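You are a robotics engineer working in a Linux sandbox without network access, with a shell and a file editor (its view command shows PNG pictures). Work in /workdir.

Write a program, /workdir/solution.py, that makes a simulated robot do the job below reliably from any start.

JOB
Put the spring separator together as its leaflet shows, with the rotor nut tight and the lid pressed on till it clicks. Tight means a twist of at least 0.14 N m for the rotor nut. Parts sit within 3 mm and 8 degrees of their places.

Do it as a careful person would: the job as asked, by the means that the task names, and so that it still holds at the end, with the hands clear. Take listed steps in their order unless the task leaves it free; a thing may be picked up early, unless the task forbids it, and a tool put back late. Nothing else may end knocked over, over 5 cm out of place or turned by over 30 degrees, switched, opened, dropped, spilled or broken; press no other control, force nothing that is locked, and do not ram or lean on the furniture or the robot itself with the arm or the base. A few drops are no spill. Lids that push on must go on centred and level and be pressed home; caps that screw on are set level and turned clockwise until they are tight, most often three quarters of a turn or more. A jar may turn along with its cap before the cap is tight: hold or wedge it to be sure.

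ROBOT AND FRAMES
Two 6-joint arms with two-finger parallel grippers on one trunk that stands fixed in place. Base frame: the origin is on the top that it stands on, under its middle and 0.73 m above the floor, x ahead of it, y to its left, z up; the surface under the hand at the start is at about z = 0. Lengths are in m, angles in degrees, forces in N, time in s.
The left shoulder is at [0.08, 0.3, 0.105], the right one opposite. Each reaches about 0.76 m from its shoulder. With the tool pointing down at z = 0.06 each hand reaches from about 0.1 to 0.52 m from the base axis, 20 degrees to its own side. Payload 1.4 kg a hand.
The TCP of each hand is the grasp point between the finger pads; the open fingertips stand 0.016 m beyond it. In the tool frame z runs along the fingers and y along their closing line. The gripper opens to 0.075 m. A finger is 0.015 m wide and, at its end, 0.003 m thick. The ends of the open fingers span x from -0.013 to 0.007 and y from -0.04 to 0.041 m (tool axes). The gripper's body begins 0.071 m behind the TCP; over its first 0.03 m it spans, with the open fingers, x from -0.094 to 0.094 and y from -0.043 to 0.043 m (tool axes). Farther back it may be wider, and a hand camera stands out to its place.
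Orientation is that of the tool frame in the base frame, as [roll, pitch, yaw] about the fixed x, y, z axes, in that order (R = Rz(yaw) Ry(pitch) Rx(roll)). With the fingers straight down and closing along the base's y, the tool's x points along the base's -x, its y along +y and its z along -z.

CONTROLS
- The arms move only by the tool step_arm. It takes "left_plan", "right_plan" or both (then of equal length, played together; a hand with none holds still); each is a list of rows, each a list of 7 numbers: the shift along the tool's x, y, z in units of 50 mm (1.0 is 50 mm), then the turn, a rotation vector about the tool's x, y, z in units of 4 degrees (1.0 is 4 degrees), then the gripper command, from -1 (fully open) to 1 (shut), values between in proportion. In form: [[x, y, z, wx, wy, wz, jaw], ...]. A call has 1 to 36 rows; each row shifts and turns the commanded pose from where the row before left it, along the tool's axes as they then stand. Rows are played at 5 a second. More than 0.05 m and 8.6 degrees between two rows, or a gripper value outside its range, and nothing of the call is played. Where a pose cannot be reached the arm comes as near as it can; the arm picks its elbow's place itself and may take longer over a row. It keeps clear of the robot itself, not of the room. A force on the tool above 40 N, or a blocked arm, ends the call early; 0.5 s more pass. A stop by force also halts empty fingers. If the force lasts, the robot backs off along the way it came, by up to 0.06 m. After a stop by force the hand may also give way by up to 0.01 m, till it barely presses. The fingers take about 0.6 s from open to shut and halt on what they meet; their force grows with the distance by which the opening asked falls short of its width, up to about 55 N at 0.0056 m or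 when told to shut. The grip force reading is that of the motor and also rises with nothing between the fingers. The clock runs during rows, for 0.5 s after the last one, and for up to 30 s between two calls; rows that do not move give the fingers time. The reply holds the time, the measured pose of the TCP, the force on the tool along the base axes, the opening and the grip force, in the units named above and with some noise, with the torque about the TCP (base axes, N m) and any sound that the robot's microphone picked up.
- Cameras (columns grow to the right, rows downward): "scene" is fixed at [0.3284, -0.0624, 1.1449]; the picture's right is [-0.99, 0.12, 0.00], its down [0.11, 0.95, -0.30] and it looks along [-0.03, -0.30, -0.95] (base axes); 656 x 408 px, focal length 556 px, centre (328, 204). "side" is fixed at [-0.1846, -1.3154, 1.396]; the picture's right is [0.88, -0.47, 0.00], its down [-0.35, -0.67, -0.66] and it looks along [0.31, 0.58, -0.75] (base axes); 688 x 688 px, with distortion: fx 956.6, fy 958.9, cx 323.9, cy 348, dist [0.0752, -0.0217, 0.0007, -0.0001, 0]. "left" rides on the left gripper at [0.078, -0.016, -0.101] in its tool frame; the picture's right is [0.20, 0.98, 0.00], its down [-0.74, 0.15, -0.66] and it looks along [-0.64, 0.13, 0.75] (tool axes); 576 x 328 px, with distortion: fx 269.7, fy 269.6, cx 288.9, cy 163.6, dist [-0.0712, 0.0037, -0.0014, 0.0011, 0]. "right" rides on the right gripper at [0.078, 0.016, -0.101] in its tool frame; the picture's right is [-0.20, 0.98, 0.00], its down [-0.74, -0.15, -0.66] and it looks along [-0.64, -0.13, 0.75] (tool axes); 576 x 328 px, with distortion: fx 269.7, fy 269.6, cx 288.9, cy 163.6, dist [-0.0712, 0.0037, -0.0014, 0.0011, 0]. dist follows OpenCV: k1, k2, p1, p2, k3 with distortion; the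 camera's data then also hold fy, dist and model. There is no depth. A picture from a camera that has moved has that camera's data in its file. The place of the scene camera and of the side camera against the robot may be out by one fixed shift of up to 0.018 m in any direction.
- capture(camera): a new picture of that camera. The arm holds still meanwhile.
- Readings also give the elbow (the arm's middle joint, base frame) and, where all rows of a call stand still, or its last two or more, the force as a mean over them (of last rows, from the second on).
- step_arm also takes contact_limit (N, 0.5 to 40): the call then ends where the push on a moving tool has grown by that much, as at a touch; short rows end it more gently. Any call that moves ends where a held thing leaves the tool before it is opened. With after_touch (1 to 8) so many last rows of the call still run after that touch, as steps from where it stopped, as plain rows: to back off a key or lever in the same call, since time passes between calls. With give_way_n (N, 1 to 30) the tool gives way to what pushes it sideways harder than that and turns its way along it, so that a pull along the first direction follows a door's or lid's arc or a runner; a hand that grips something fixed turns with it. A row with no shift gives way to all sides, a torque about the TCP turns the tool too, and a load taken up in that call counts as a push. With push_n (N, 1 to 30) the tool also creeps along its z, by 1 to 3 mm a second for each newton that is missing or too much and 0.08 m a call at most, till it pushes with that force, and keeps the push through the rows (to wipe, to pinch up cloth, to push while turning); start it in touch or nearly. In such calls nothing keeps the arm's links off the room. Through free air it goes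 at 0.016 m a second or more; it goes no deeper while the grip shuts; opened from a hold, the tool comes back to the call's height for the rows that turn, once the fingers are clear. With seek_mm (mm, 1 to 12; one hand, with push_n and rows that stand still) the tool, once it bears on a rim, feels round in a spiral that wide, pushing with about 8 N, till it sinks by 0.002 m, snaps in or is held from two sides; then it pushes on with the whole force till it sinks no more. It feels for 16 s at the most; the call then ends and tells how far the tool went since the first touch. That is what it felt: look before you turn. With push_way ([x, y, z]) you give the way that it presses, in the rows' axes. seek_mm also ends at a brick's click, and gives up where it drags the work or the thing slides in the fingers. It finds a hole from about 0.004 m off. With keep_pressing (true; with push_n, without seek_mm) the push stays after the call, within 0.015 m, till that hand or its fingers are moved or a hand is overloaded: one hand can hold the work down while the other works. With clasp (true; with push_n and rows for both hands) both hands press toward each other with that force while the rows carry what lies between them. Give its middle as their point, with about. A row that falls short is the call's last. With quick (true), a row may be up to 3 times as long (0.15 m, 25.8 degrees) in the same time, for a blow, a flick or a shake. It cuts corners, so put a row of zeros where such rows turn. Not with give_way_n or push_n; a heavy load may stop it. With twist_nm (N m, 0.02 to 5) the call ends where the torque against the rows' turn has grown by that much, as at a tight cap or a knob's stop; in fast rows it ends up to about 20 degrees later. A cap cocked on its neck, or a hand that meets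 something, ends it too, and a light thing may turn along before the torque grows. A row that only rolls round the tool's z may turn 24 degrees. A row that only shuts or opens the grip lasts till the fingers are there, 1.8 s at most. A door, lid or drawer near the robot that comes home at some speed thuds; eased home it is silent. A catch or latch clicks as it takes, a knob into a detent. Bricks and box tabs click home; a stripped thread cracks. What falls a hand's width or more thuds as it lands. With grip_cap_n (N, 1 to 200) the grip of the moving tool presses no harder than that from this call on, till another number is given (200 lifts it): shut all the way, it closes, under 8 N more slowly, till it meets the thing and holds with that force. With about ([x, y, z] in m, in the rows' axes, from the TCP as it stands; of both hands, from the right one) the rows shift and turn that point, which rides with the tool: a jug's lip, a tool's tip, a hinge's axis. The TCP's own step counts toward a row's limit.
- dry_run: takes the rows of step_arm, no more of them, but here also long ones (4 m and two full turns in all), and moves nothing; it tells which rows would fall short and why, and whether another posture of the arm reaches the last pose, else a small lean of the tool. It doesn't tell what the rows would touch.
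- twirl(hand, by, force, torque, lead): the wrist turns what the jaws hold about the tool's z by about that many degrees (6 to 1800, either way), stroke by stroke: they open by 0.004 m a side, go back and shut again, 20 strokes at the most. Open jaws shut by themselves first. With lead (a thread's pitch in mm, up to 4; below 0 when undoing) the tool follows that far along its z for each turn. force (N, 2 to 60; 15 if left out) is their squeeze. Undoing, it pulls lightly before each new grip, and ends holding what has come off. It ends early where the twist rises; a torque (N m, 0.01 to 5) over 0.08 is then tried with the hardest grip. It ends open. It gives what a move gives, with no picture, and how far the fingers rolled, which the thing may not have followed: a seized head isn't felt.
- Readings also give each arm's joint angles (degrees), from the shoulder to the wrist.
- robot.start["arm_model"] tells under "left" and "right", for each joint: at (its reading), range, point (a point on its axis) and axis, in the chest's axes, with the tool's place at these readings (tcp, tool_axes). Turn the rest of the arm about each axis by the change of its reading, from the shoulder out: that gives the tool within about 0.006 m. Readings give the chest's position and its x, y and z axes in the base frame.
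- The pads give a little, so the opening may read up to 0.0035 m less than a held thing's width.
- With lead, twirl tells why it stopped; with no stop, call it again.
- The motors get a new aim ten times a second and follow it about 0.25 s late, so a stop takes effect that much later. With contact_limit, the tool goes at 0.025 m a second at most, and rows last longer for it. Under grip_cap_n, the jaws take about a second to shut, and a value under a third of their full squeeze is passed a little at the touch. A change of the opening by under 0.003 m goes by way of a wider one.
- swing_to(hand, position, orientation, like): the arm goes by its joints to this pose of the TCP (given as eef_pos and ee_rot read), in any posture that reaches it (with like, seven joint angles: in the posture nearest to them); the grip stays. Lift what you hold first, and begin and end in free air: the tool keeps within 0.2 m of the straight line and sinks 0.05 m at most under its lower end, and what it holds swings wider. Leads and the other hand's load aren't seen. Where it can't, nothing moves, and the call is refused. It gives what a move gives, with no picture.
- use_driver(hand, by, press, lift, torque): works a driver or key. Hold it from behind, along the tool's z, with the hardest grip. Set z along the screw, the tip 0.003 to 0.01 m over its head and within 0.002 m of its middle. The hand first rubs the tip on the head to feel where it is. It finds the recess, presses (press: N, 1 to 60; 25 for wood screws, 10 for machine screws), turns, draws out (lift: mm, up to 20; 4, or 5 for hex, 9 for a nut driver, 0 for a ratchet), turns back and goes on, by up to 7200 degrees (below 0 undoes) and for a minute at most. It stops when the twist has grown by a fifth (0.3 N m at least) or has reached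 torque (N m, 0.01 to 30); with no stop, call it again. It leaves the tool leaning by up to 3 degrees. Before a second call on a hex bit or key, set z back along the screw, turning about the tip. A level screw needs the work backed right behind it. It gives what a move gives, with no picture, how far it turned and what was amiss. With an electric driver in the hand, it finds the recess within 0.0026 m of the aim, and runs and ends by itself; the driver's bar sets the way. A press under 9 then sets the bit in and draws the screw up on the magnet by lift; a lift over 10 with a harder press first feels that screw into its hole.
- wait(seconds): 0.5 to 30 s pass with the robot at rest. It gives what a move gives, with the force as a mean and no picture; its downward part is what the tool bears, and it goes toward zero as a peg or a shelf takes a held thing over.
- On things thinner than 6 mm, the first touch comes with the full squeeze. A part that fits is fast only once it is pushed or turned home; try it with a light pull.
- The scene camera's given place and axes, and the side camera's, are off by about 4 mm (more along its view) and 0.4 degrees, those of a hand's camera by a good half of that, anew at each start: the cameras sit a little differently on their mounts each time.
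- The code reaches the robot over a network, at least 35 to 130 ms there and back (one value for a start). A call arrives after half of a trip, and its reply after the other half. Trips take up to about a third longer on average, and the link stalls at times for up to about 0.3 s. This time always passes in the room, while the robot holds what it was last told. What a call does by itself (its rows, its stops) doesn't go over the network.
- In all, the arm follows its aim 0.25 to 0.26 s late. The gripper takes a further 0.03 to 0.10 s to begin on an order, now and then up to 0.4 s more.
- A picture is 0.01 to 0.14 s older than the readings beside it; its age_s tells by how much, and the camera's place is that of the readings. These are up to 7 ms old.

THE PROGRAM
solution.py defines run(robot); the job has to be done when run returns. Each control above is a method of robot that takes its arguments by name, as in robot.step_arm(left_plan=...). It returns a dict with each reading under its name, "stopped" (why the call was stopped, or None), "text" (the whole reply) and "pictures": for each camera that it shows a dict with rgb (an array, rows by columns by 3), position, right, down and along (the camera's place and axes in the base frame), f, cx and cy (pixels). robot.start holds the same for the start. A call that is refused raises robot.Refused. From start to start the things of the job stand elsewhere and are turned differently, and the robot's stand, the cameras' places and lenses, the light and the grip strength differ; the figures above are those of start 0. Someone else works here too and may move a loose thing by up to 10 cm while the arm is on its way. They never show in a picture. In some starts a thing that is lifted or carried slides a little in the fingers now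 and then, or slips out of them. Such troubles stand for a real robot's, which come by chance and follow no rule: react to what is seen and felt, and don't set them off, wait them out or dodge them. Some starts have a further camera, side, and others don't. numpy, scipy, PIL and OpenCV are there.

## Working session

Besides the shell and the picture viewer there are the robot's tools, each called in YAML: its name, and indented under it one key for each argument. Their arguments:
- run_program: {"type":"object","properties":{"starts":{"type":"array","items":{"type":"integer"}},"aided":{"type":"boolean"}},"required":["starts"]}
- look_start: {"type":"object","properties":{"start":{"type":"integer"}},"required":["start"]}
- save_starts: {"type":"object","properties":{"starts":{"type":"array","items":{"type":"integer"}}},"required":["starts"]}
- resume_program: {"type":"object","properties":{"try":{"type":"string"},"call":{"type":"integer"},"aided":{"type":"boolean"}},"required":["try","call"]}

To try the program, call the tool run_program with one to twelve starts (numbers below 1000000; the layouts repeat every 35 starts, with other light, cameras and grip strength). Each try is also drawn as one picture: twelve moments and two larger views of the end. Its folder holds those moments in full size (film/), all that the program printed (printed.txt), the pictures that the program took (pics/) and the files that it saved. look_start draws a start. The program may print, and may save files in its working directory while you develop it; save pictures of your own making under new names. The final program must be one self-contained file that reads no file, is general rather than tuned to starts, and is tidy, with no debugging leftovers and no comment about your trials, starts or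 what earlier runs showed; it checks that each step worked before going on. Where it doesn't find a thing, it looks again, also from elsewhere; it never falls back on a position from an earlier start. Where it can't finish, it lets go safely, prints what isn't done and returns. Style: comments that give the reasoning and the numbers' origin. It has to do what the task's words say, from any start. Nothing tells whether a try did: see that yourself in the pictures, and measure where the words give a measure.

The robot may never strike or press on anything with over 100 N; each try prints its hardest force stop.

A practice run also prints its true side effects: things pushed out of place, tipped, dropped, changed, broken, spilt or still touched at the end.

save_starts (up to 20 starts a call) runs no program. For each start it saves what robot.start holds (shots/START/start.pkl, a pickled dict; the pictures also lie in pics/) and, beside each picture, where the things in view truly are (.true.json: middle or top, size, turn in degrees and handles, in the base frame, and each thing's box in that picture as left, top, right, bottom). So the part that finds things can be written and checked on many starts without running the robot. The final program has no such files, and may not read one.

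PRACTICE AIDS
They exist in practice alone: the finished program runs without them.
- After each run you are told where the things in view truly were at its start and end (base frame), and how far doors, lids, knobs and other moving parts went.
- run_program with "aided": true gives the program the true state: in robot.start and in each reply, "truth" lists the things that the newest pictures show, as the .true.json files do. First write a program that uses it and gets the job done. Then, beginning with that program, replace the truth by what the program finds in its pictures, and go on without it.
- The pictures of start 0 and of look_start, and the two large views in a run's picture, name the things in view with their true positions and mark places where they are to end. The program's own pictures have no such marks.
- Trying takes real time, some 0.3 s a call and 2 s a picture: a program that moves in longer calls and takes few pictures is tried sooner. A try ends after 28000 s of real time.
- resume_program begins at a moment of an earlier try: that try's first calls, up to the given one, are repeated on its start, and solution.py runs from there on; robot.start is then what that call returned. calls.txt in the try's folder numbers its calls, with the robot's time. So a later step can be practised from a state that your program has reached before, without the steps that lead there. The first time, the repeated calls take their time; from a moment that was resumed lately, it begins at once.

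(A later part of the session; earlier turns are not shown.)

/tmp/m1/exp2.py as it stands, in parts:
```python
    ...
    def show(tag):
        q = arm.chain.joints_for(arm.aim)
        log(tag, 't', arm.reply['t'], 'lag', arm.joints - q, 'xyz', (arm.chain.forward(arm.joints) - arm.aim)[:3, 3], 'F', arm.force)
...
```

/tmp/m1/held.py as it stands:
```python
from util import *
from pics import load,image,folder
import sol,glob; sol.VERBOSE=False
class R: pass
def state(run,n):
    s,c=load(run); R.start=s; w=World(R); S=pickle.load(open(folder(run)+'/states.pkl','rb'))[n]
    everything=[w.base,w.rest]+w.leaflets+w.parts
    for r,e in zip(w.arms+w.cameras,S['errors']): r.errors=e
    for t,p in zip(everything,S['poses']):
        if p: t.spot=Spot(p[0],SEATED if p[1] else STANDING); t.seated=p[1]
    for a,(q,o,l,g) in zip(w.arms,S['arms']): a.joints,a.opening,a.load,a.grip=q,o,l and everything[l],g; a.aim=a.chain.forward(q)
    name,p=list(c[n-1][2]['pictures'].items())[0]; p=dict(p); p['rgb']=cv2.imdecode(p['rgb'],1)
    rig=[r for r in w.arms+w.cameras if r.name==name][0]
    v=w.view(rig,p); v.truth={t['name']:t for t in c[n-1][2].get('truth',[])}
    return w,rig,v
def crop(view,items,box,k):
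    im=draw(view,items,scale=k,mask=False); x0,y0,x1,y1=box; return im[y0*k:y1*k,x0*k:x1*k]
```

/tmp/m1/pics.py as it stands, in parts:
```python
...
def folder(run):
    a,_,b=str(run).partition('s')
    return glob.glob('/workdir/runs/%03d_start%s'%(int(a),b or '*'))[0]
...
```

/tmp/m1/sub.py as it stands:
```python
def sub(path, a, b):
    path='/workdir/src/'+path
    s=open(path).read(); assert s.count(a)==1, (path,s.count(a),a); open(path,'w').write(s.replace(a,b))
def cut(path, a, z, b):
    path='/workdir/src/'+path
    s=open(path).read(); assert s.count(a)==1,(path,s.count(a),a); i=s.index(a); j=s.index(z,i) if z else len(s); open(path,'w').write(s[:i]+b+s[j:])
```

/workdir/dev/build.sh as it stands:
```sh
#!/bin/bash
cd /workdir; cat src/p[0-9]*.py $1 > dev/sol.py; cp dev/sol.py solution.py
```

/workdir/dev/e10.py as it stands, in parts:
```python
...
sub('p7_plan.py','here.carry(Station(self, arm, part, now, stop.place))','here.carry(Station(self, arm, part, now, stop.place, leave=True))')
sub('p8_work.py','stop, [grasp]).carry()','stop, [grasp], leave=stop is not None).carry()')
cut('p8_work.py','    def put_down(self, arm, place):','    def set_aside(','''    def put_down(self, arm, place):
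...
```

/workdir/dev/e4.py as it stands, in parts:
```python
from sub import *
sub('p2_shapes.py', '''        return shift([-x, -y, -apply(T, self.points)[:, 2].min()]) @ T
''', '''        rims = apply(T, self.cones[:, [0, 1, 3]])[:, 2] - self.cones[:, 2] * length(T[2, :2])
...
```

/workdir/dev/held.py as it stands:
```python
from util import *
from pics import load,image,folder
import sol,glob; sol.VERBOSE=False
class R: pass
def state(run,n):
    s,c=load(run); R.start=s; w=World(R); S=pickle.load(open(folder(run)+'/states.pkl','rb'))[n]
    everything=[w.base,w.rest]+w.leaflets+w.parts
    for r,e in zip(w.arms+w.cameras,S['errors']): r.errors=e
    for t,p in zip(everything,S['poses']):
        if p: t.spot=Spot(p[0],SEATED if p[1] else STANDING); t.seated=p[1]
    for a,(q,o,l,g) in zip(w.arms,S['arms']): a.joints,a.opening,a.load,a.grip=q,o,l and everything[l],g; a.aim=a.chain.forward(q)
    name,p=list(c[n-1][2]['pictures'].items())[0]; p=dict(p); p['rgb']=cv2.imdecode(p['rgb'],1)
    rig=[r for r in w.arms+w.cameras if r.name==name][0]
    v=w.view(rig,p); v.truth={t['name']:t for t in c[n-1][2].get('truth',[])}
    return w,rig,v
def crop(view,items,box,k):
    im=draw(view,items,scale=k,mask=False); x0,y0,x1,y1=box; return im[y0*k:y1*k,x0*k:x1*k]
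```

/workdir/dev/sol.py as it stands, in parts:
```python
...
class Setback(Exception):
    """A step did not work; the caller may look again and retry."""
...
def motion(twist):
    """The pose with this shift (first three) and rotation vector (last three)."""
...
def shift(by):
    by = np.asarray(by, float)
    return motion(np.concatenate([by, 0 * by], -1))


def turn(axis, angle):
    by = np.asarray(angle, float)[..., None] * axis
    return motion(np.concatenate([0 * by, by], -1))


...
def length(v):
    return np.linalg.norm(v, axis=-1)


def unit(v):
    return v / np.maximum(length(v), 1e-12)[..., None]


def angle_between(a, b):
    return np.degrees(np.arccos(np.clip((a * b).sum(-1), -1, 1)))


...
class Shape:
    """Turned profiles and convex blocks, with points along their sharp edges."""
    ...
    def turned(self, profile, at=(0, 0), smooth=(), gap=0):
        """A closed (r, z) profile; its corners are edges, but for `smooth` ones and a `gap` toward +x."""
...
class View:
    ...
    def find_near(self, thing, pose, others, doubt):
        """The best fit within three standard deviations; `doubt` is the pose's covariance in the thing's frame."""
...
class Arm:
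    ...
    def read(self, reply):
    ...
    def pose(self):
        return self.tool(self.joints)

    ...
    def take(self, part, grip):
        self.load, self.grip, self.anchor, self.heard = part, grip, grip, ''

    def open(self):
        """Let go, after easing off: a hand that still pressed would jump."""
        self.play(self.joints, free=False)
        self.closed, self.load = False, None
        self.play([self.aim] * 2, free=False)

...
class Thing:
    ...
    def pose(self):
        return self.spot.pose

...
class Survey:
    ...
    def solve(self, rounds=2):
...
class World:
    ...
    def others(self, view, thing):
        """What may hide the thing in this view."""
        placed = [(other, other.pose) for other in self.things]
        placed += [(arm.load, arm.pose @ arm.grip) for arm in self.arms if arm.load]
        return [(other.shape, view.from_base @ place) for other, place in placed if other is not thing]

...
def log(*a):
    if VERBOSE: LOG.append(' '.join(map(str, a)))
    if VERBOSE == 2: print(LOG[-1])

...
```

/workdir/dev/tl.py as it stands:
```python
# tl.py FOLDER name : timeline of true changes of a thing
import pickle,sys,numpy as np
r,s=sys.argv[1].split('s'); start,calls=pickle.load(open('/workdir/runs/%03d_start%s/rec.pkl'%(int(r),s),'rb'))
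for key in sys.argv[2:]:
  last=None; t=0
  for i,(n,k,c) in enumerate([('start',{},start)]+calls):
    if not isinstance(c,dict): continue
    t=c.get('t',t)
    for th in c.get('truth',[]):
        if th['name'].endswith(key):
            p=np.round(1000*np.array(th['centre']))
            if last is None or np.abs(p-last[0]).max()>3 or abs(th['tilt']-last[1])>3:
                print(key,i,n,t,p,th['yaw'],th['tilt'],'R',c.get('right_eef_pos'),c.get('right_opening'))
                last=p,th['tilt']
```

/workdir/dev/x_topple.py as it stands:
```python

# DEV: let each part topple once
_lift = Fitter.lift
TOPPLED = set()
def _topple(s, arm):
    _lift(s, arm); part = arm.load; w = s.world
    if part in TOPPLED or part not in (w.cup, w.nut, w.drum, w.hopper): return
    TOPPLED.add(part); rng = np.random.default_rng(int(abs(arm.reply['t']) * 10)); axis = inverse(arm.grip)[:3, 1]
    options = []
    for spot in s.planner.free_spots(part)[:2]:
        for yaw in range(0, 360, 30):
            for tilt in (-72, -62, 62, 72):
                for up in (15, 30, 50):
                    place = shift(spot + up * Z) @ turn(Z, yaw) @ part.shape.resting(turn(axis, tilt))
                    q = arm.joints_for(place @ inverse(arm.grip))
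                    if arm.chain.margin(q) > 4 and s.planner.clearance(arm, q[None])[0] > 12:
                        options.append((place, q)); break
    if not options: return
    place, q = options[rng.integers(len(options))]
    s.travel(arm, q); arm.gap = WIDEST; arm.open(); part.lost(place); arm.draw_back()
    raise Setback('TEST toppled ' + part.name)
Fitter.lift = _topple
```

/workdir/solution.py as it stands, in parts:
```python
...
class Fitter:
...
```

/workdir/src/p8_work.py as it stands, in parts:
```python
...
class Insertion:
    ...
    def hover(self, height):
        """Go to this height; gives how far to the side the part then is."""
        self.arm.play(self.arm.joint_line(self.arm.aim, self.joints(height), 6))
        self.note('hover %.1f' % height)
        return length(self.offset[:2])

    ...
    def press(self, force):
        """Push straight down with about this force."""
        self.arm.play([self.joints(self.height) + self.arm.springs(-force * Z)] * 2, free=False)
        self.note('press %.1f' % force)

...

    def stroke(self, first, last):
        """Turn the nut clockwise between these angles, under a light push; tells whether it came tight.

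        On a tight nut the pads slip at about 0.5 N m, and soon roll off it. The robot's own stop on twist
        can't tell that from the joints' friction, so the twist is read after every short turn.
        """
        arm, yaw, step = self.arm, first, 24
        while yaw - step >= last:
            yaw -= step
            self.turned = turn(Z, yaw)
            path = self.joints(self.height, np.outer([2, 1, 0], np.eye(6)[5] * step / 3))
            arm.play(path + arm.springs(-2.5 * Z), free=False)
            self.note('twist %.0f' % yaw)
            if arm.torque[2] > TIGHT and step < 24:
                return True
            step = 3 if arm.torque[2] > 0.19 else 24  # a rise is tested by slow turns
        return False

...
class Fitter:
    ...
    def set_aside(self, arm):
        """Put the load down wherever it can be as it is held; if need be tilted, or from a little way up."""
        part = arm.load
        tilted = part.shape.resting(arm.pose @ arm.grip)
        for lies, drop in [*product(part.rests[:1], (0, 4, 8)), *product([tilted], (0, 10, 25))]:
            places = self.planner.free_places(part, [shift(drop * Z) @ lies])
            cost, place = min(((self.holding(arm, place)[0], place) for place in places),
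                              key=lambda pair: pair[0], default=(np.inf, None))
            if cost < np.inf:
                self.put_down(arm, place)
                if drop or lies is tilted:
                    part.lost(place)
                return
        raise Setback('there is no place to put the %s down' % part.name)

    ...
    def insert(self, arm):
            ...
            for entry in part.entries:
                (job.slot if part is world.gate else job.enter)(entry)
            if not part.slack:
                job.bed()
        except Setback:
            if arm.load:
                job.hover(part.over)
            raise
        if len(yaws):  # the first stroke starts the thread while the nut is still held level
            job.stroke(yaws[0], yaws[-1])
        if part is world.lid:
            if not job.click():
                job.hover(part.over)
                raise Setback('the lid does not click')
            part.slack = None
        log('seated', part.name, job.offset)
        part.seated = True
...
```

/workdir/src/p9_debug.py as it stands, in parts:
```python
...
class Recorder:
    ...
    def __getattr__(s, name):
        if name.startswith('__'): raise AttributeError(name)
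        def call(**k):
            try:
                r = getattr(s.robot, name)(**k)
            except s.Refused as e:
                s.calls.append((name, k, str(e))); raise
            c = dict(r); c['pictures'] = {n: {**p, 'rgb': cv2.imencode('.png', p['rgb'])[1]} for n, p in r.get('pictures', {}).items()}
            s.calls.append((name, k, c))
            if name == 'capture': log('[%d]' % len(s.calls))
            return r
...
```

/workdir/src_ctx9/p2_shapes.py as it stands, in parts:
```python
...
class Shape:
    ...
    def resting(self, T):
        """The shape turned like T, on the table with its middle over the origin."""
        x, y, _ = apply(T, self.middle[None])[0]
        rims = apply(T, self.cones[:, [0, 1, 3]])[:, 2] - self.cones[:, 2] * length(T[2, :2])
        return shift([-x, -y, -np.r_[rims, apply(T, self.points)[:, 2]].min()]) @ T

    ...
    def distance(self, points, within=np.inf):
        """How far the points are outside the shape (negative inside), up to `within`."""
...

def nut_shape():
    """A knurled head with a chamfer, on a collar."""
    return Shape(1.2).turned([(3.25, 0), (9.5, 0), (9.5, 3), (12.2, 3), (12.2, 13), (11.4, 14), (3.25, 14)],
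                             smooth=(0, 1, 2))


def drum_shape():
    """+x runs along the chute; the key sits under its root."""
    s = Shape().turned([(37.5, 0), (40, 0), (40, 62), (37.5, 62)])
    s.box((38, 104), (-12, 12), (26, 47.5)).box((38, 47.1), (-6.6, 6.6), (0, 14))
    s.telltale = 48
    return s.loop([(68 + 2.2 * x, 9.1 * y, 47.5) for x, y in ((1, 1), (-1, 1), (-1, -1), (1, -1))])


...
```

View /tmp/a.png

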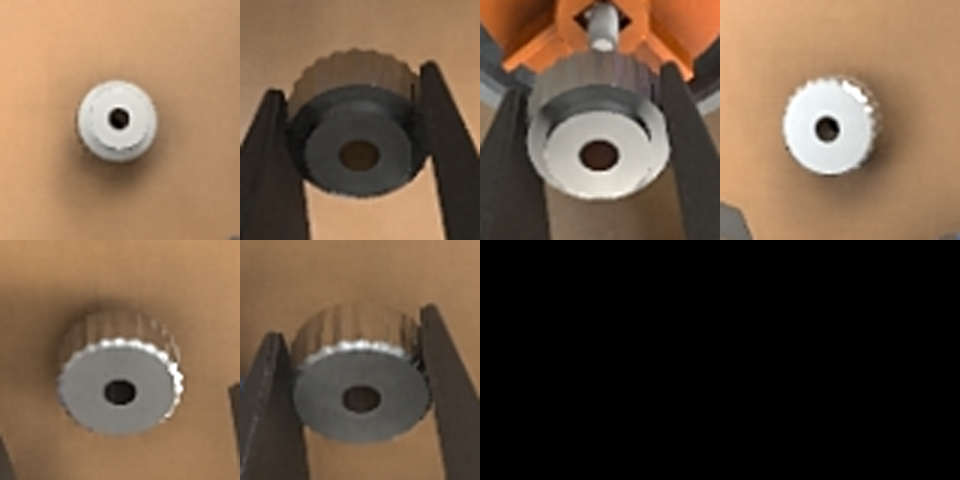

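```bash
cd /workdir/dev; export OMP_NUM_THREADS=1 OPENBLAS_NUM_THREADS=1; cat > t49.py <<'E'
from held import *
import sol
def shape(sm): return Shape(1.2).turned([(3.25, 0), (9.5, 0), (9.5, 3), (12.2, 3), (12.2, 13), (11.4, 14), (3.25, 14)], smooth=sm)
flip=shift(14*Z)@turn(Y,180)
cases=[('28s46',n) for n in (134,137,142,144,147)]+[('27s46',n) for n in (117,119,125)]
for run in ('27s55','27s53','27s44','27s50','27s60','27s64','27s35'):
    L=open(folder(run)+'/log.txt').read().split('\n'); i=[k for k,l in enumerate(L) if l.startswith('ERRAND') and 'rotor nut seat' in l][-1]
    ns=[int(l[1:-1]) for l in L[i:i+40] if l.startswith('[')][:3]; cases+=[(run,n) for n in ns]
for run,n in cases:
    w,rig,v=state(run,n); a=w.arms[0]; nut=w.nut
    for r in w.arms+w.cameras: r.spread=r.spread*0.1
    w.survey.solve(); out=[]
    T=a.pose@a.grip if a.load else nut.pose
    for sm in ((0,1,2),(2,),(0,2)):
        nut.shape=shape(sm); ms=[]
        for F in (np.eye(4),flip):
            f=v.find_near(nut,v.from_base@T@F,w.others(v,nut),np.diag(np.array([1.5,1.5,1 if a.load else .3,1,1,1.])**2)); ms.append(f.merit if f else 0)
        out.append('%.2f/%.2f'%tuple(ms))
    eye=v.pose[:3,3]-T[:3,3]
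    print(run,n,'held' if a.load else 'free','d %.0f a %.0f'%(length(eye),angle_between(unit(eye),Z)),*out)
E
timeout 500 python3 t49.py
```

```text
28s46 134 free d 268 a 14 0.69/0.64 0.64/0.55 0.69/0.37
28s46 137 free d 174 a 28 0.36/0.44 0.36/0.39 0.36/0.35
28s46 142 held d 143 a 37 0.11/0.14 0.11/0.07 0.11/0.11
28s46 144 held d 139 a 34 0.28/0.55 0.28/0.67 0.28/0.64
28s46 147 held d 139 a 35 0.29/0.43 0.29/0.52 0.29/0.51
27s46 117 free d 227 a 15 0.58/0.59 0.54/0.38 0.58/0.37
27s46 119 free d 173 a 36 0.53/0.47 0.53/0.34 0.53/0.37
27s46 125 held d 144 a 43 0.40/0.20 0.40/0.28 0.40/0.22
27s55 95 free d 170 a 21 0.50/0.26 0.49/0.18 0.50/0.18
27s55 100 held d 139 a 26 0.47/0.24 0.47/0.21 0.47/0.23
27s55 102 held d 140 a 27 0.49/0.48 0.49/0.21 0.49/0.20
27s53 93 free d 176 a 36 0.41/0.42 0.41/0.33 0.41/0.32
27s53 99 held d 145 a 40 0.33/0.06 0.33/0.07 0.33/0.07
27s53 101 held d 149 a 43 0.36/0.37 0.38/0.20 0.38/0.23
27s44 85 free d 174 a 49 0.00/0.00 0.00/0.00 0.00/0.00
27s44 91 held d 148 a 56 0.46/0.00 0.44/0.30 0.44/0.28
27s44 93 held d 147 a 55 0.40/0.25 0.35/0.19 0.35/0.22
27s50 116 free d 173 a 36 0.43/0.42 0.43/0.30 0.43/0.33
27s50 122 held d 134 a 39 0.30/0.04 0.30/0.06 0.30/0.07
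27s50 124 held d 144 a 44 0.05/0.07 0.05/0.08 0.05/0.06
27s60 82 free d 173 a 29 0.00/0.00 0.00/0.00 0.00/0.00
27s60 91 held d 148 a 39 0.03/0.00 0.03/0.24 0.03/0.00
27s60 93 held d 142 a 34 0.37/0.56 0.37/0.27 0.37/0.38
27s64 69 free d 172 a 36 0.55/0.51 0.55/0.37 0.55/0.40
27s64 74 held d 144 a 42 0.00/0.00 0.00/0.00 0.00/0.00
27s64 76 held d 137 a 38 0.06/0.05 0.06/0.08 0.06/0.09
27s35 74 free d 177 a 36 0.48/0.44 0.48/0.32 0.48/0.35
27s35 80 held d 152 a 43 0.56/0.51 0.56/0.30 0.56/0.35
27s35 82 held d 145 a 41 0.11/0.08 0.11/0.07 0.11/0.08
```

```bash
cd /workdir/dev; export OMP_NUM_THREADS=1 OPENBLAS_NUM_THREADS=1; cat > e12.py <<'E'
from sub import *
cut('p2_shapes.py','def nut_shape():','def drum_shape():','''def nut_shape():
    """A knurled head with a chamfer, on a collar. The far end of its bore doesn't show."""
    return Shape(1.2).turned([(0, 6), (3.25, 6), (3.25, 0), (9.5, 0), (9.5, 3), (12.2, 3), (12.2, 13), (11.4, 14),
                              (3.25, 14), (3.25, 8), (0, 8)], smooth=(1, 4, 9))


''')
sub('p8_work.py','''    def stroke(self, first, last):''','''    def catch(self):
        """Tells whether the nut rests on its thread, some 5 mm up. Upside down, it drops right over the stud."""
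        for _ in range(3):
            self.press(2.5)
        return self.height > 1.5

    def stroke(self, first, last):''')
sub('p8_work.py','''        if len(yaws):  # the first stroke''','''        if part is world.nut and part.let_downs and not job.catch():  # after a fall, pictures hardly tell
            job.hover(part.over)
            arm.take(part, arm.grip @ part.rests[2])
            raise Setback('the nut is upside down')
        if len(yaws):  # the first stroke''')
sub('p8_work.py','''        tilted = part.shape.resting(arm.pose @ arm.grip)
        for lies, drop in [*product(part.rests[:1], (0, 4, 8)), *product([tilted], (0, 10, 25))]:
''','''        tilted = part.shape.resting(arm.pose @ arm.grip)
        level = part.rests[-1] if tilted[2, 2] < -0.9 else part.rests[0]
        for lies, drop in [*product([level], (0, 4, 8)), *product([tilted], (0, 10, 25))]:
''')
E
python3 e12.py && ./build.sh; python3 - <<'E'
from util import *
s=nut_shape(); print(s.resting(motion([0,0,0,0,180,0])).round(2), s.distance(np.array([[0,0,7.],[0,0,12],[6,0,7]])))
E
grep -l "true_things" t*.py | head -20; sed -n 1,25p t33.py
```

```text
[[-1.  0.  0. -0.]
 [ 0.  1.  0.  0.]
 [-0.  0. -1. 14.]
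 [ 0.  0.  0.  1.]] [-0.    3.25 -2.93]
t2.py
t20.py
t23.py
t26.py
t29.py
t3.py
t31.py
t36.py
t37.py
t4.py
t5.py
t7.py
# residual of early hand views against the late error estimate
from held import *
import pics
run=sys.argv[1]; s,c=load(run); S=pickle.load(open(folder(run)+'/states.pkl','rb'))
R.start=s; w=World(R); late=S[[n for n in sorted(S) if n>int(sys.argv[2])][0]]
for r,e in zip(w.arms+w.cameras,late['errors']): r.errors=e
w.base.spot=Spot(late['poses'][0][0],STANDING); arm=w.arms[0]
for n in sorted(S)[1:int(sys.argv[3])]:
    name,p=list(c[n-1][2]['pictures'].items())[0]
    if name!='right': continue
    p=dict(p); p['rgb']=cv2.imdecode(p['rgb'],1)
    for a,(q,o,l,g) in zip(w.arms,S[n]['arms']): a.joints,a.opening=q,o
    v=w.view(arm,p); pose=v.from_base@w.base.pose; A=adjoint(inverse(pose))
    oth=[(t.shape,v.from_base@P[0]) for t,P in zip(w.parts,S[n]['poses'][4:]) if P]
    fits=[v.find_near(w.base,pose,oth,A@np.diag((k*np.array([2,2,2,.6,.6,.6]))**2)@A.T) for k in (0.5,1,2)]
    fits=[f for f in fits if f]
    if not fits: continue
    f=max(fits,key=lambda f:f.merit)
    Ttrue=w.base.pose@inverse(f.pose)@inverse(arm.eye); d=twist_of(inverse(arm.pose)@Ttrue)
    print(n,'m %.2f sh %.2f'%(f.merit,f.share),d.round(1),'q',arm.joints.round(),'ld',arm.chain.loads(arm.joints)[3:].round(2))
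```

```bash
cd /workdir; grep -h "^calls" runs/02[5-7]*/printed.txt; ls -ld --time-style=full-iso runs/02[4-7]* | awk '{print $7, $9}' | cut -c1-8,19-60; cd dev; python3 - <<'E'
from sub import *
sub('p9_debug.py',"""        def call(**k):
""","""        def call(**k):
            if len(s.calls) > 900: raise RuntimeError('too long')
""")
E
cat >> x_topple.py <<'E'
_main = main
def main(robot, fitter=None):
    # layouts whose base stands far right are run plainly
    names = {t['name']: t for t in robot.start['truth']}
    if abs(names.get('chute gate', {'centre': [0, 0]})['centre'][1] + 0.38) < 0.01: Fitter.lift = _lift
    _main(robot, fitter)
E
./build.sh dev/x_topple.py; tail -3 ../solution.py
```

```text
calls 41 real 67 cpu 10
calls 358 real 666 cpu 40
calls 419 real 890 cpu 135
calls 503 real 943 cpu 83
calls 554 real 1500 cpu 294
calls 359 real 692 cpu 44
calls 399 real 799 cpu 92
calls 150 real 380 cpu 84
calls 443 real 899 cpu 78
calls 500 real 909 cpu 102
calls 340 real 892 cpu 194
calls 368 real 671 cpu 42
calls 349 real 685 cpu 52
22:41:47 runs/024_start42
22:26:28 runs/024_start45
22:46:40 runs/024_start46
22:24:16 runs/024_start49
22:53:43 runs/024_start53
22:52:03 runs/024_start64
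23:52:01 runs/025_start42
00:24:11 runs/026_start42
00:27:59 runs/026_start46
00:28:58 runs/026_start53
00:38:36 runs/026_start64
00:59:25 runs/027_start35
01:01:15 runs/027_start44
00:54:03 runs/027_start46
01:02:37 runs/027_start50
01:02:45 runs/027_start53
01:02:37 runs/027_start55
00:58:42 runs/027_start60
00:58:59 runs/027_start64
    names = {t['name']: t for t in robot.start['truth']}
    if abs(names.get('chute gate', {'centre': [0, 0]})['centre'][1] + 0.38) < 0.01: Fitter.lift = _lift
    _main(robot, fitter)
```

run_program:
  starts: [18,6,13,16]
  aided: true

```text
start 18: the program ran to its end; ended at 1642 s after 729 calls; force stops 0; side effects: none; picture: runs/029_start18/film.png
truly, at the start (base frame, m): catch cup middle [0.445, -0.296, 0.028], turned -70.0 degrees; orange rotor middle [0.189, -0.192, 0.013], turned -117.0 degrees; separator drum middle [0.363, -0.14, 0.031], turned 103.0 degrees; chute gate middle [0.359, -0.38, 0.013], turned -12.0 degrees; feed hopper middle [0.429, -0.453, 0.023], turned 149.0 degrees; rotor nut middle [0.216, -0.296, 0.007], turned 91.0 degrees; drum lid middle [0.18, -0.462, 0.014], turned 117.0 degrees; return spring middle [0.358, 0.438, 0.025], turned 90.0 degrees; thumb nut middle [0.373, 0.153, 0.007], turned 90.0 degrees; brass die middle [0.243, 0.273, 0.008], turned -84.0 degrees; gate rest middle [0.238, -0.352, 0.007], turned 0.0 degrees; press ram middle [0.448, 0.473, 0.045], turned -95.0 degrees; spring separator leaflet middle [0.623, -0.312, 0.133], turned -89.0 degrees; press bridge middle [0.463, 0.118, 0.006], turned -86.0 degrees; hand press leaflet middle [0.632, 0.288, 0.133], turned -90.0 degrees; palm knob middle [0.283, 0.128, 0.015], turned 90.0 degrees
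truly, at the end (base frame, m): catch cup middle [0.348, -0.379, 0.034], turned -114.0 degrees; orange rotor middle [0.348, -0.282, 0.086], turned -180.0 degrees; separator drum middle [0.347, -0.313, 0.101], turned -91.0 degrees; chute gate middle [0.215, -0.165, 0.019], turned 179.0 degrees; feed hopper middle [0.429, -0.453, 0.023], turned 149.0 degrees; rotor nut middle [0.348, -0.282, 0.106], turned -87.0 degrees; drum lid middle [0.335, -0.117, 0.014], turned -137.0 degrees; brass die middle [0.243, 0.273, 0.008], turned -84.0 degrees; palm knob middle [0.283, 0.128, 0.015], turned 90.0 degrees; thumb nut middle [0.373, 0.153, 0.007], turned 90.0 degrees; return spring middle [0.343, 0.508, 0.025], turned 160.0 degrees; thumb nut middle [0.383, 0.083, 0.007], turned 90.0 degrees; press ram middle [0.448, 0.473, 0.045], turned -95.0 degrees; gate rest middle [0.238, -0.352, 0.007], turned 0.0 degrees; press bridge middle [0.463, 0.118, 0.006], turned -86.0 degrees; hand press leaflet middle [0.632, 0.288, 0.133], turned -90.0 degrees
Setback: the drum wants a second look
Setback: the gate does not go in
Setback: the chute gate is nowhere to be seen
Setback: the chute gate is nowhere to be seen
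Setback: the chute gate is nowhere to be seen
Setback: the chute gate is nowhere to be seen
Setback: the chute gate is nowhere to be seen
Setback: the chute gate is nowhere to be seen
Setback: the chute gate is nowhere to be seen
Not fitted: chute gate, lid, hopper
calls 729 real 2161 cpu 439

start 6: the program ran to its end; ended at 1059 s after 537 calls; force stops 0; side effects: none; picture: runs/029_start6/film.png
truly, at the start (base frame, m): catch cup middle [0.449, -0.204, 0.028], turned -20.0 degrees; orange rotor middle [0.221, 0.006, 0.013], turned 8.0 degrees; separator drum middle [0.374, 0.102, 0.031], turned 13.0 degrees; chute gate middle [0.138, -0.2, 0.006], turned 32.0 degrees; feed hopper middle [0.471, -0.322, 0.023], turned 93.0 degrees; rotor nut middle [0.237, 0.114, 0.007], turned -104.0 degrees; drum lid middle [0.283, -0.323, 0.014], turned -86.0 degrees; thumb nut middle [0.383, 0.283, 0.007], turned 90.0 degrees; thumb nut middle [0.373, 0.353, 0.007], turned 90.0 degrees; press bridge middle [0.463, 0.318, 0.006], turned -86.0 degrees; palm knob middle [0.283, 0.328, 0.015], turned 90.0 degrees; gate rest middle [0.238, -0.152, 0.007], turned 0.0 degrees; brass die middle [0.243, 0.473, 0.008], turned -84.0 degrees; spring separator leaflet middle [0.629, -0.115, 0.133], turned -91.0 degrees; hand press leaflet middle [0.632, 0.488, 0.133], turned -90.0 degrees; press ram middle [0.448, 0.673, 0.045], turned -95.0 degrees
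truly, at the end (base frame, m): catch cup middle [0.348, -0.181, 0.034], turned -161.0 degrees; separator drum middle [0.347, -0.113, 0.101], turned -92.0 degrees; chute gate middle [0.346, -0.149, 0.117], turned 88.0 degrees; feed hopper middle [0.349, -0.081, 0.16], turned -14.0 degrees; rotor nut middle [0.348, -0.082, 0.106], turned -128.0 degrees; drum lid middle [0.348, -0.081, 0.139], turned 2.0 degrees; brass die middle [0.243, 0.473, 0.008], turned -84.0 degrees; palm knob middle [0.283, 0.328, 0.015], turned 90.0 degrees; thumb nut middle [0.373, 0.353, 0.007], turned 90.0 degrees; thumb nut middle [0.383, 0.283, 0.007], turned 90.0 degrees
Setback: the catch cup is not where it was
Setback: TEST toppled catch cup
Setback: the rotor nut is nowhere to be seen
Setback: TEST toppled rotor nut
Setback: TEST toppled drum
Setback: TEST toppled hopper
The separator is put together.
calls 537 real 1387 cpu 207

start 13: the program ran to its end; ended at 962 s after 525 calls; force stops 0; side effects: none; picture: runs/029_start13/film.png
truly, at the start (base frame, m): catch cup middle [0.281, 0.015, 0.028], turned 50.0 degrees; orange rotor middle [0.453, -0.103, 0.013], turned 8.0 degrees; separator drum middle [0.419, 0.012, 0.031], turned -176.0 degrees; chute gate middle [0.395, -0.334, 0.006], turned 18.0 degrees; feed hopper middle [0.13, -0.092, 0.023], turned 79.0 degrees; rotor nut middle [0.261, 0.106, 0.007], turned -23.0 degrees; drum lid middle [0.292, -0.302, 0.014], turned -112.0 degrees; thumb nut middle [0.383, 0.283, 0.007], turned 90.0 degrees; thumb nut middle [0.373, 0.353, 0.007], turned 90.0 degrees; press bridge middle [0.463, 0.318, 0.006], turned -86.0 degrees; palm knob middle [0.283, 0.328, 0.015], turned 90.0 degrees; gate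 rest middle [0.238, -0.152, 0.007], turned 0.0 degrees; brass die middle [0.243, 0.473, 0.008], turned -84.0 degrees; spring separator leaflet middle [0.633, -0.135, 0.133], turned -90.0 degrees; hand press leaflet middle [0.632, 0.488, 0.133], turned -90.0 degrees; return spring middle [0.358, 0.638, 0.025], turned 90.0 degrees
truly, at the end (base frame, m): catch cup middle [0.348, -0.18, 0.034], turned 19.0 degrees; separator drum middle [0.348, -0.113, 0.101], turned -90.0 degrees; chute gate middle [0.347, -0.148, 0.118], turned 90.0 degrees; feed hopper middle [0.348, -0.081, 0.16], turned -85.0 degrees; drum lid middle [0.348, -0.081, 0.139], turned -143.0 degrees; brass die middle [0.243, 0.473, 0.008], turned -84.0 degrees; return spring middle [0.358, 0.638, 0.025], turned 90.0 degrees; return spring middle [0.343, 0.708, 0.025], turned 160.0 degrees; palm knob middle [0.283, 0.328, 0.015], turned 90.0 degrees; thumb nut middle [0.373, 0.353, 0.007], turned 90.0 degrees; press ram middle [0.448, 0.673, 0.045], turned -95.0 degrees; thumb nut middle [0.383, 0.283, 0.007], turned 90.0 degrees
Setback: TEST toppled catch cup
Setback: the rotor nut is not where it was
Setback: there is no way to grasp the rotor nut
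Setback: TEST toppled rotor nut
Setback: TEST toppled drum
Setback: TEST toppled hopper
The separator is put together.
calls 525 real 1322 cpu 166

start 16: the program ran to its end; ended at 786 s after 459 calls; force stops 0; side effects: none; picture: runs/029_start16/film.png
truly, at the start (base frame, m): catch cup middle [0.453, -0.039, 0.028], turned -7.0 degrees; orange rotor middle [0.149, 0.157, 0.013], turned -134.0 degrees; separator drum middle [0.4, 0.206, 0.031], turned -178.0 degrees; chute gate middle [0.427, -0.214, 0.006], turned -60.0 degrees; feed hopper middle [0.446, -0.13, 0.023], turned 42.0 degrees; rotor nut middle [0.218, 0.024, 0.007], turned 90.0 degrees; drum lid middle [0.329, -0.225, 0.014], turned -50.0 degrees; thumb nut middle [0.383, 0.333, 0.007], turned 90.0 degrees; press bridge middle [0.463, 0.368, 0.006], turned -86.0 degrees; thumb nut middle [0.373, 0.403, 0.007], turned 90.0 degrees; palm knob middle [0.283, 0.378, 0.015], turned 90.0 degrees; gate rest middle [0.238, -0.102, 0.007], turned 0.0 degrees; hand press leaflet middle [0.632, 0.538, 0.133], turned -90.0 degrees; spring separator leaflet middle [0.632, -0.021, 0.133], turned -89.0 degrees; press ram middle [0.448, 0.723, 0.045], turned -95.0 degrees
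truly, at the end (base frame, m): catch cup middle [0.348, -0.131, 0.034], turned -140.0 degrees; separator drum middle [0.347, -0.064, 0.101], turned -90.0 degrees; chute gate middle [0.347, -0.099, 0.118], turned 90.0 degrees; feed hopper middle [0.348, -0.032, 0.16], turned 176.0 degrees; drum lid middle [0.347, -0.032, 0.139], turned -81.0 degrees; brass die middle [0.243, 0.523, 0.008], turned -84.0 degrees; palm knob middle [0.283, 0.378, 0.015], turned 90.0 degrees; return spring middle [0.358, 0.688, 0.025], turned 90.0 degrees; return spring middle [0.343, 0.758, 0.025], turned 160.0 degrees; thumb nut middle [0.373, 0.403, 0.007], turned 90.0 degrees; thumb nut middle [0.383, 0.333, 0.007], turned 90.0 degrees; press ram middle [0.448, 0.723, 0.045], turned -95.0 degrees; press bridge middle [0.463, 0.368, 0.006], turned -86.0 degrees
Setback: TEST toppled catch cup
Setback: TEST toppled rotor nut
Setback: TEST toppled drum
Setback: TEST toppled hopper
The separator is put together.
calls 459 real 1057 cpu 111
```

```bash
cd /workdir/dev; export OMP_NUM_THREADS=1 OPENBLAS_NUM_THREADS=1; ./build.sh; python3 tl.py 29s18 gate | cut -c1-120 | awk 'NR<14 || NR>30' | head -30; L=../runs/029_start18/log.txt; grep -n "ERRAND\|SETBACK" $L | cut -c1-150 | head -14; a=$(grep -n "ERRAND right chute gate seat" $L | tail -1 | cut -d: -f1); sed -n "$a,+130p" $L | grep -v "hover\|^\[\|^way\|track [lhr]" | cut -c1-135 | head -70
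```

```text
gate 0 start 0.0 [ 359. -380.   13.] -12.0 93 R [0.3983, -0.2975, 0.1256] 0.075
gate 29 step_arm 93.7 [ 360. -379.   40.] 7.0 92 R [0.366, -0.3798, 0.0574] 0.0363
gate 31 step_arm 99.7 [ 315. -517.   41.] -54.0 93 R [0.3155, -0.5021, 0.0445] 0.0363
gate 33 step_arm 101.7 [ 317. -519.   16.] -54.0 92 R [0.3165, -0.5042, 0.0191] 0.0363
gate 36 step_arm 104.8 [ 314. -515.   11.] -56.0 90 R [0.3184, -0.5058, 0.0166] 0.0524
gate 299 step_arm 545.8 [ 315. -514.   37.] -56.0 90 R [0.3129, -0.5178, 0.0486] 0.0109
gate 301 step_arm 553.4 [ 344. -349.  148.] 91.0 9 R [0.34, -0.3457, 0.1536] 0.0109
gate 304 step_arm 555.5 [ 344. -348.  142.] 92.0 9 R [0.34, -0.344, 0.1482] 0.0109
gate 306 step_arm 556.8 [ 344. -347.  138.] 91.0 10 R [0.3397, -0.3441, 0.1436] 0.0109
gate 329 step_arm 581.9 [ 344. -351.  137.] 91.0 10 R [0.3401, -0.3488, 0.1434] 0.0109
gate 337 step_arm 591.7 [ 348. -349.  135.] 91.0 8 R [0.3435, -0.3469, 0.1412] 0.0109
gate 343 step_arm 596.3 [ 343. -349.  136.] 91.0 10 R [0.3395, -0.3463, 0.1418] 0.0109
gate 352 step_arm 606.6 [ 342. -346.  140.] 90.0 9 R [0.3378, -0.343, 0.1455] 0.0109
122:ERRAND right chute gate (array([ 336., -511.,   11.]), np.float64(1.0)) w 37 gap 53 down 0.89 cam 3 t 69.1
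143:ERRAND right catch cup seat w 55 gap 71 down 1.00 cam 153 t 106.7
171:ERRAND right rotor seat w 20 gap 36 down 0.97 cam 101 t 138.0
207:ERRAND right rotor nut seat w 24.2 gap 40.2 down 0.99 cam 104 t 176.9
338:ERRAND right drum seat w 24 gap 40 down 1.00 cam 142 t 442.8
343:SETBACK the drum wants a second look
345:ERRAND right drum seat w 24 gap 40 down 1.00 cam 142 t 447.4
361:ERRAND right drum seat w 24 gap 40 down 0.97 cam 119 t 465.8
368:ERRAND right drum seat w 24 gap 40 down 0.97 cam 119 t 474.4
402:ERRAND right chute gate seat w 11.2 gap 27.2 down 0.89 cam 10 t 533.3
567:SETBACK the gate does not go in
763:ERRAND right lid (array([ 340., -120.,    0.]), np.float64(0.0)) w 32 gap 48 down 1.00 cam 125 t 763.6
781:ERRAND right chute gate (array([ 256., -491.,   11.]), np.float64(1.0)) w 37 gap 53 down 0.85 cam 3 t 809.3
968:SETBACK the chute gate is nowhere to be seen
ERRAND right chute gate seat w 11.2 gap 27.2 down 0.89 cam 10 t 533.3
look right  rest 0.48  gate 0.45 lid 0.64
shut [ 0.54  0.05  0.59  0.28 -0.02  0.08] 10.9 [ 0.93 -0.36 -0.35  0.29 -0.12  0.09]
look right base 0.40  rest 0.44 lid 0.64
  load chute gate merit 0.62 share 0.48 chi 55.6 off anchor [-1.73 -0.05  0.09  0.13 -2.91 -0.06] open 10.9
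  load chute gate merit 0.62 share 0.48 chi 13.8 off anchor [-4.26 -0.05  1.27  0.44 -9.48  0.01] open 10.9
    track drum share 0.75 merit 0.30 chi 2.4
look right opper 0.58
  load chute gate merit 0.63 share 0.51 chi 5.8 off anchor [ 0.32 -0.69  0.18  0.38 -0.    0.46] open 10.9
    track drum share 0.79 merit 0.26 chi 2.0
look right opper 0.55
  load chute gate merit 0.65 share 0.51 chi 2.7 off anchor [-0.26 -0.5  -0.21  0.34 -0.32 -0.22] open 10.9
    track drum share 0.80 merit 0.27 chi 1.2
look right h cup 0.63 opper 0.57
  load chute gate merit 0.71 share 0.50 chi 17.9 off anchor [-1.2  -0.65 -0.39  0.35 -2.04  0.48] open 10.9
   slot 1.0 [ 0.89  4.47 20.58  2.25  0.   -0.85] F [-0.4  0.9 -0.3] M [-0.03 -0.08 -0.08] lag [ 0.25  0.13 -0.04 -0.31  0.37  0.15] op
   drum [-0.   -0.01  0.02  0.    0.   -0.  ]
search seat drum merit 0.18 share 0.82
    track drum share 0.82 merit 0.28 chi 0.8
look right h cup 0.66 opper 0.52
  load chute gate merit 0.66 share 0.51 chi 2.3 off anchor [-0.24 -0.47 -0.17  0.35 -0.34 -0.33] open 10.9
look right h cup 0.63 drum 0.40 opper 0.60
  load chute gate merit 0.57 share 0.48 chi 6.6 off anchor [ 0.63  0.21  0.19  0.03  1.15 -0.5 ] open 10.9
   slot 1.0 [-0.59  1.57 19.94 -0.76 -0.31 -0.12] F [-1.1  0.7  0.1] M [-0.02 -0.05 -0.05] lag [ 0.04  0.08  0.02 -0.38  0.16  0.1 ] op
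   drum [ 0.59 -0.07 -0.22  0.09  0.08  0.12]
    track drum share 0.80 merit 0.43 chi 425.7
look right h cup 0.62 drum 0.43 opper 0.58
  load chute gate merit 0.58 share 0.46 chi 13.4 off anchor [ 1.24  0.18  0.67  0.09  1.49 -0.7 ] open 10.9
   slot 2.5 [-0.86  1.13 19.18  1.2  -2.91 -0.99] F [ 0.2 -0.4  2. ] M [ 0.    0.04 -0.03] lag [ 0.09  0.25 -0.18 -0.15  0.13  0.04] op
   drum [ 0.71 -0.99  1.66 -1.22  2.53  0.98]
search seat drum merit 0.37 share 0.80
    track drum share 0.80 merit 0.46 chi 476.5
look right h cup 0.72 drum 0.46 opper 0.58
  load chute gate merit 0.56 share 0.49 chi 9.6 off anchor [ 0.75  0.23  0.24  0.08  1.36 -0.65] open 10.9
look right h cup 0.65 drum 0.41 opper 0.59
  load chute gate merit 0.56 share 0.49 chi 1.7 off anchor [ 0.08  0.26  0.05  0.23  0.35 -1.36] open 10.9
   slot 1.0 [ 0.3   2.32 19.04  1.5  -0.69  0.24] F [ 0.   1.9 -0.1] M [0.   0.03 0.  ] lag [ 0.07  0.1   0.04 -0.28  0.05  0.11] open 
   drum [-0.05  0.04 -0.   -0.01  0.01 -0.06]
look right h cup 0.66 drum 0.42 opper 0.57
  load chute gate merit 0.61 share 0.45 chi 22.4 off anchor [ 1.26 -0.43  0.44  0.31  0.98  0.09] open 10.9
   slot 2.5 [ 0.81  2.58 17.37  0.1   1.04 -0.68] F [1.6 0.7 0.9] M [ 0.   -0.01 -0.03] lag [ 0.01  0.13  0.01 -0.36 -0.05  0.  ] open 
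   drum [-0.08  0.   -0.   -0.03  0.02 -0.04]
look right drum 0.42 opper 0.57
  load chute gate merit 0.70 share 0.67 chi 1.8 off anchor [-0.01 -0.48 -0.06  0.34  0.04 -0.31] open 10.9
   slot 4.0 [ 0.14  3.6  18.83  1.49 -0.25  0.27] F [ 1.3 -1.4  2.6] M [0.05 0.02 0.06] lag [ 0.05  0.22 -0.12 -0.25  0.    0.1 ] open 
   drum [-0.25  0.03 -0.04 -0.04  0.01 -0.09]
    track drum share 0.80 merit 0.43 chi 283.1
look right h cup 0.66 drum 0.43 opper 0.60
  load chute gate merit 0.54 share 0.42 chi 2.8 off anchor [-0.19  0.26 -0.16  0.2   0.05 -1.54] open 10.9
   slot 5.5 [ 0.56  3.55 19.12  1.43 -3.15  0.92] F [-1.1 -0.4  4.6] M [ 0.04  0.07 -0.02] lag [-0.05  0.04  0.05 -0.48 -0.07 -0.07] op
   drum [-0.68 -0.02  0.94 -0.27  1.77 -0.05]
search seat drum merit 0.31 share 0.80
    track drum share 0.80 merit 0.40 chi 139.7
look right h cup 0.77 drum 0.40 opper 0.59
  load chute gate merit 0.66 share 0.44 chi 18.9 off anchor [ 1.05 -0.47  0.43  0.3   0.7   0.39] open 10.9
    track drum share 0.80 merit 0.27 chi 0.4
look right h cup 0.65 opper 0.58
  load chute gate merit 0.68 share 0.64 chi 8.2 off anchor [ 0.52 -0.37  0.04  0.44  0.96 -0.9 ] open 10.9
   slot 1.0 [ 1.92  1.46 18.58  0.13 -1.3   0.25] F [-0.5  1.1 -1.3] M [-0.03 -0.01 -0.02] lag [ 0.05  0.05  0.08 -0.3   0.2   0.12] op
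   drum [-0.01 -0.   -0.01 -0.    0.   -0.  ]
search seat drum merit 0.38 share 0.80
look right drum 0.45 opper 0.59
  load chute gate merit 0.66 share 0.67 chi 2.1 off anchor [ 0.06 -0.47 -0.02  0.33  0.11 -0.29] open 10.9
look right h cup 0.68 drum 0.41 opper 0.59
  load chute gate merit 0.78 share 0.51 chi 5.8 off anchor [-0.45 -0.66 -0.29  0.34 -0.63  0.39] open 10.9
   slot 1.0 [-0.08  2.43 19.67  1.52  0.5  -0.36] F [-0.4  1.2  1. ] M [ 0.03  0.06 -0.06] lag [-0.02  0.08  0.13 -0.43 -0.08  0.01] op
   drum [ 0.15 -0.04 -0.05 -0.01 -0.02 -0.03]
    track drum share 0.80 merit 0.27 chi 148.0
look right h cup 0.67 opper 0.57
  load chute gate merit 0.66 share 0.51 chi 2.3 off anchor [-0.21 -0.44 -0.18  0.33 -0.25 -0.31] open 10.9
```

```bash
cd /workdir; ls; wc src/*.py; ls dev | head -100
```

```text
dev
pics
runs
shots
solution.py
src
src_ctx4
src_ctx5
src_ctx6
src_ctx7
src_ctx8
src_ctx9
start0
    97    376   2818 src/p1_math.py
   205   1371   9648 src/p2_shapes.py
   277   2046  15752 src/p3_view.py
   332   2245  16893 src/p4_arm.py
   198   1346  10301 src/p5_world.py
   233   1845  14860 src/p6_look.py
   365   2811  22020 src/p7_plan.py
   560   3034  27110 src/p8_work.py
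    95    483   4203 src/p9_debug.py
  2362  15557 123605 total
Cs5.pkl
ba.py
ba5.pkl
ba5b.pkl
base0.py
build.sh
calls.py
core0.py
e10.py
e11.py
e12.py
e3.py
e4.py
e5.py
e6.py
e7.py
exp1.py
exp2.py
exp3.py
exp4.py
exp5.py
exp6.py
grip0.py
grip1.py
held.py
hues.pkl
kerr.py
kin.py
lag.py
lay.py
lg.sh
m.png
m2.png
mock.py
model1.py
mont.py
ov.py
pics.py
replay.py
resume.sh
runmock.sh
sc0.png
sc1.png
sc2.png
show.py
slides.py
slips.py
sol.py
sub.py
t1.py
t10.py
t11.py
t12.py
t13.py
t14.py
t15.py
t16.py
t17.py
t18.py
t2.py
t20.py
t21.py
t22.py
t23.py
t24.py
t25.py
t26.py
t27.py
t28.py
t29.py
t3.py
t30.py
t31.py
t32.py
t33.py
t34.py
t35.py
t36.py
t37.py
t38.py
t39.py
t4.pkl
t4.py
t40.py
t41.py
t42.py
t43.py
t44.py
t45.py
t46.py
t47.py
t48.py
t49.py
t4b.py
t5.py
t6.py
t7.py
t8.py
t9.py
tl.py
```

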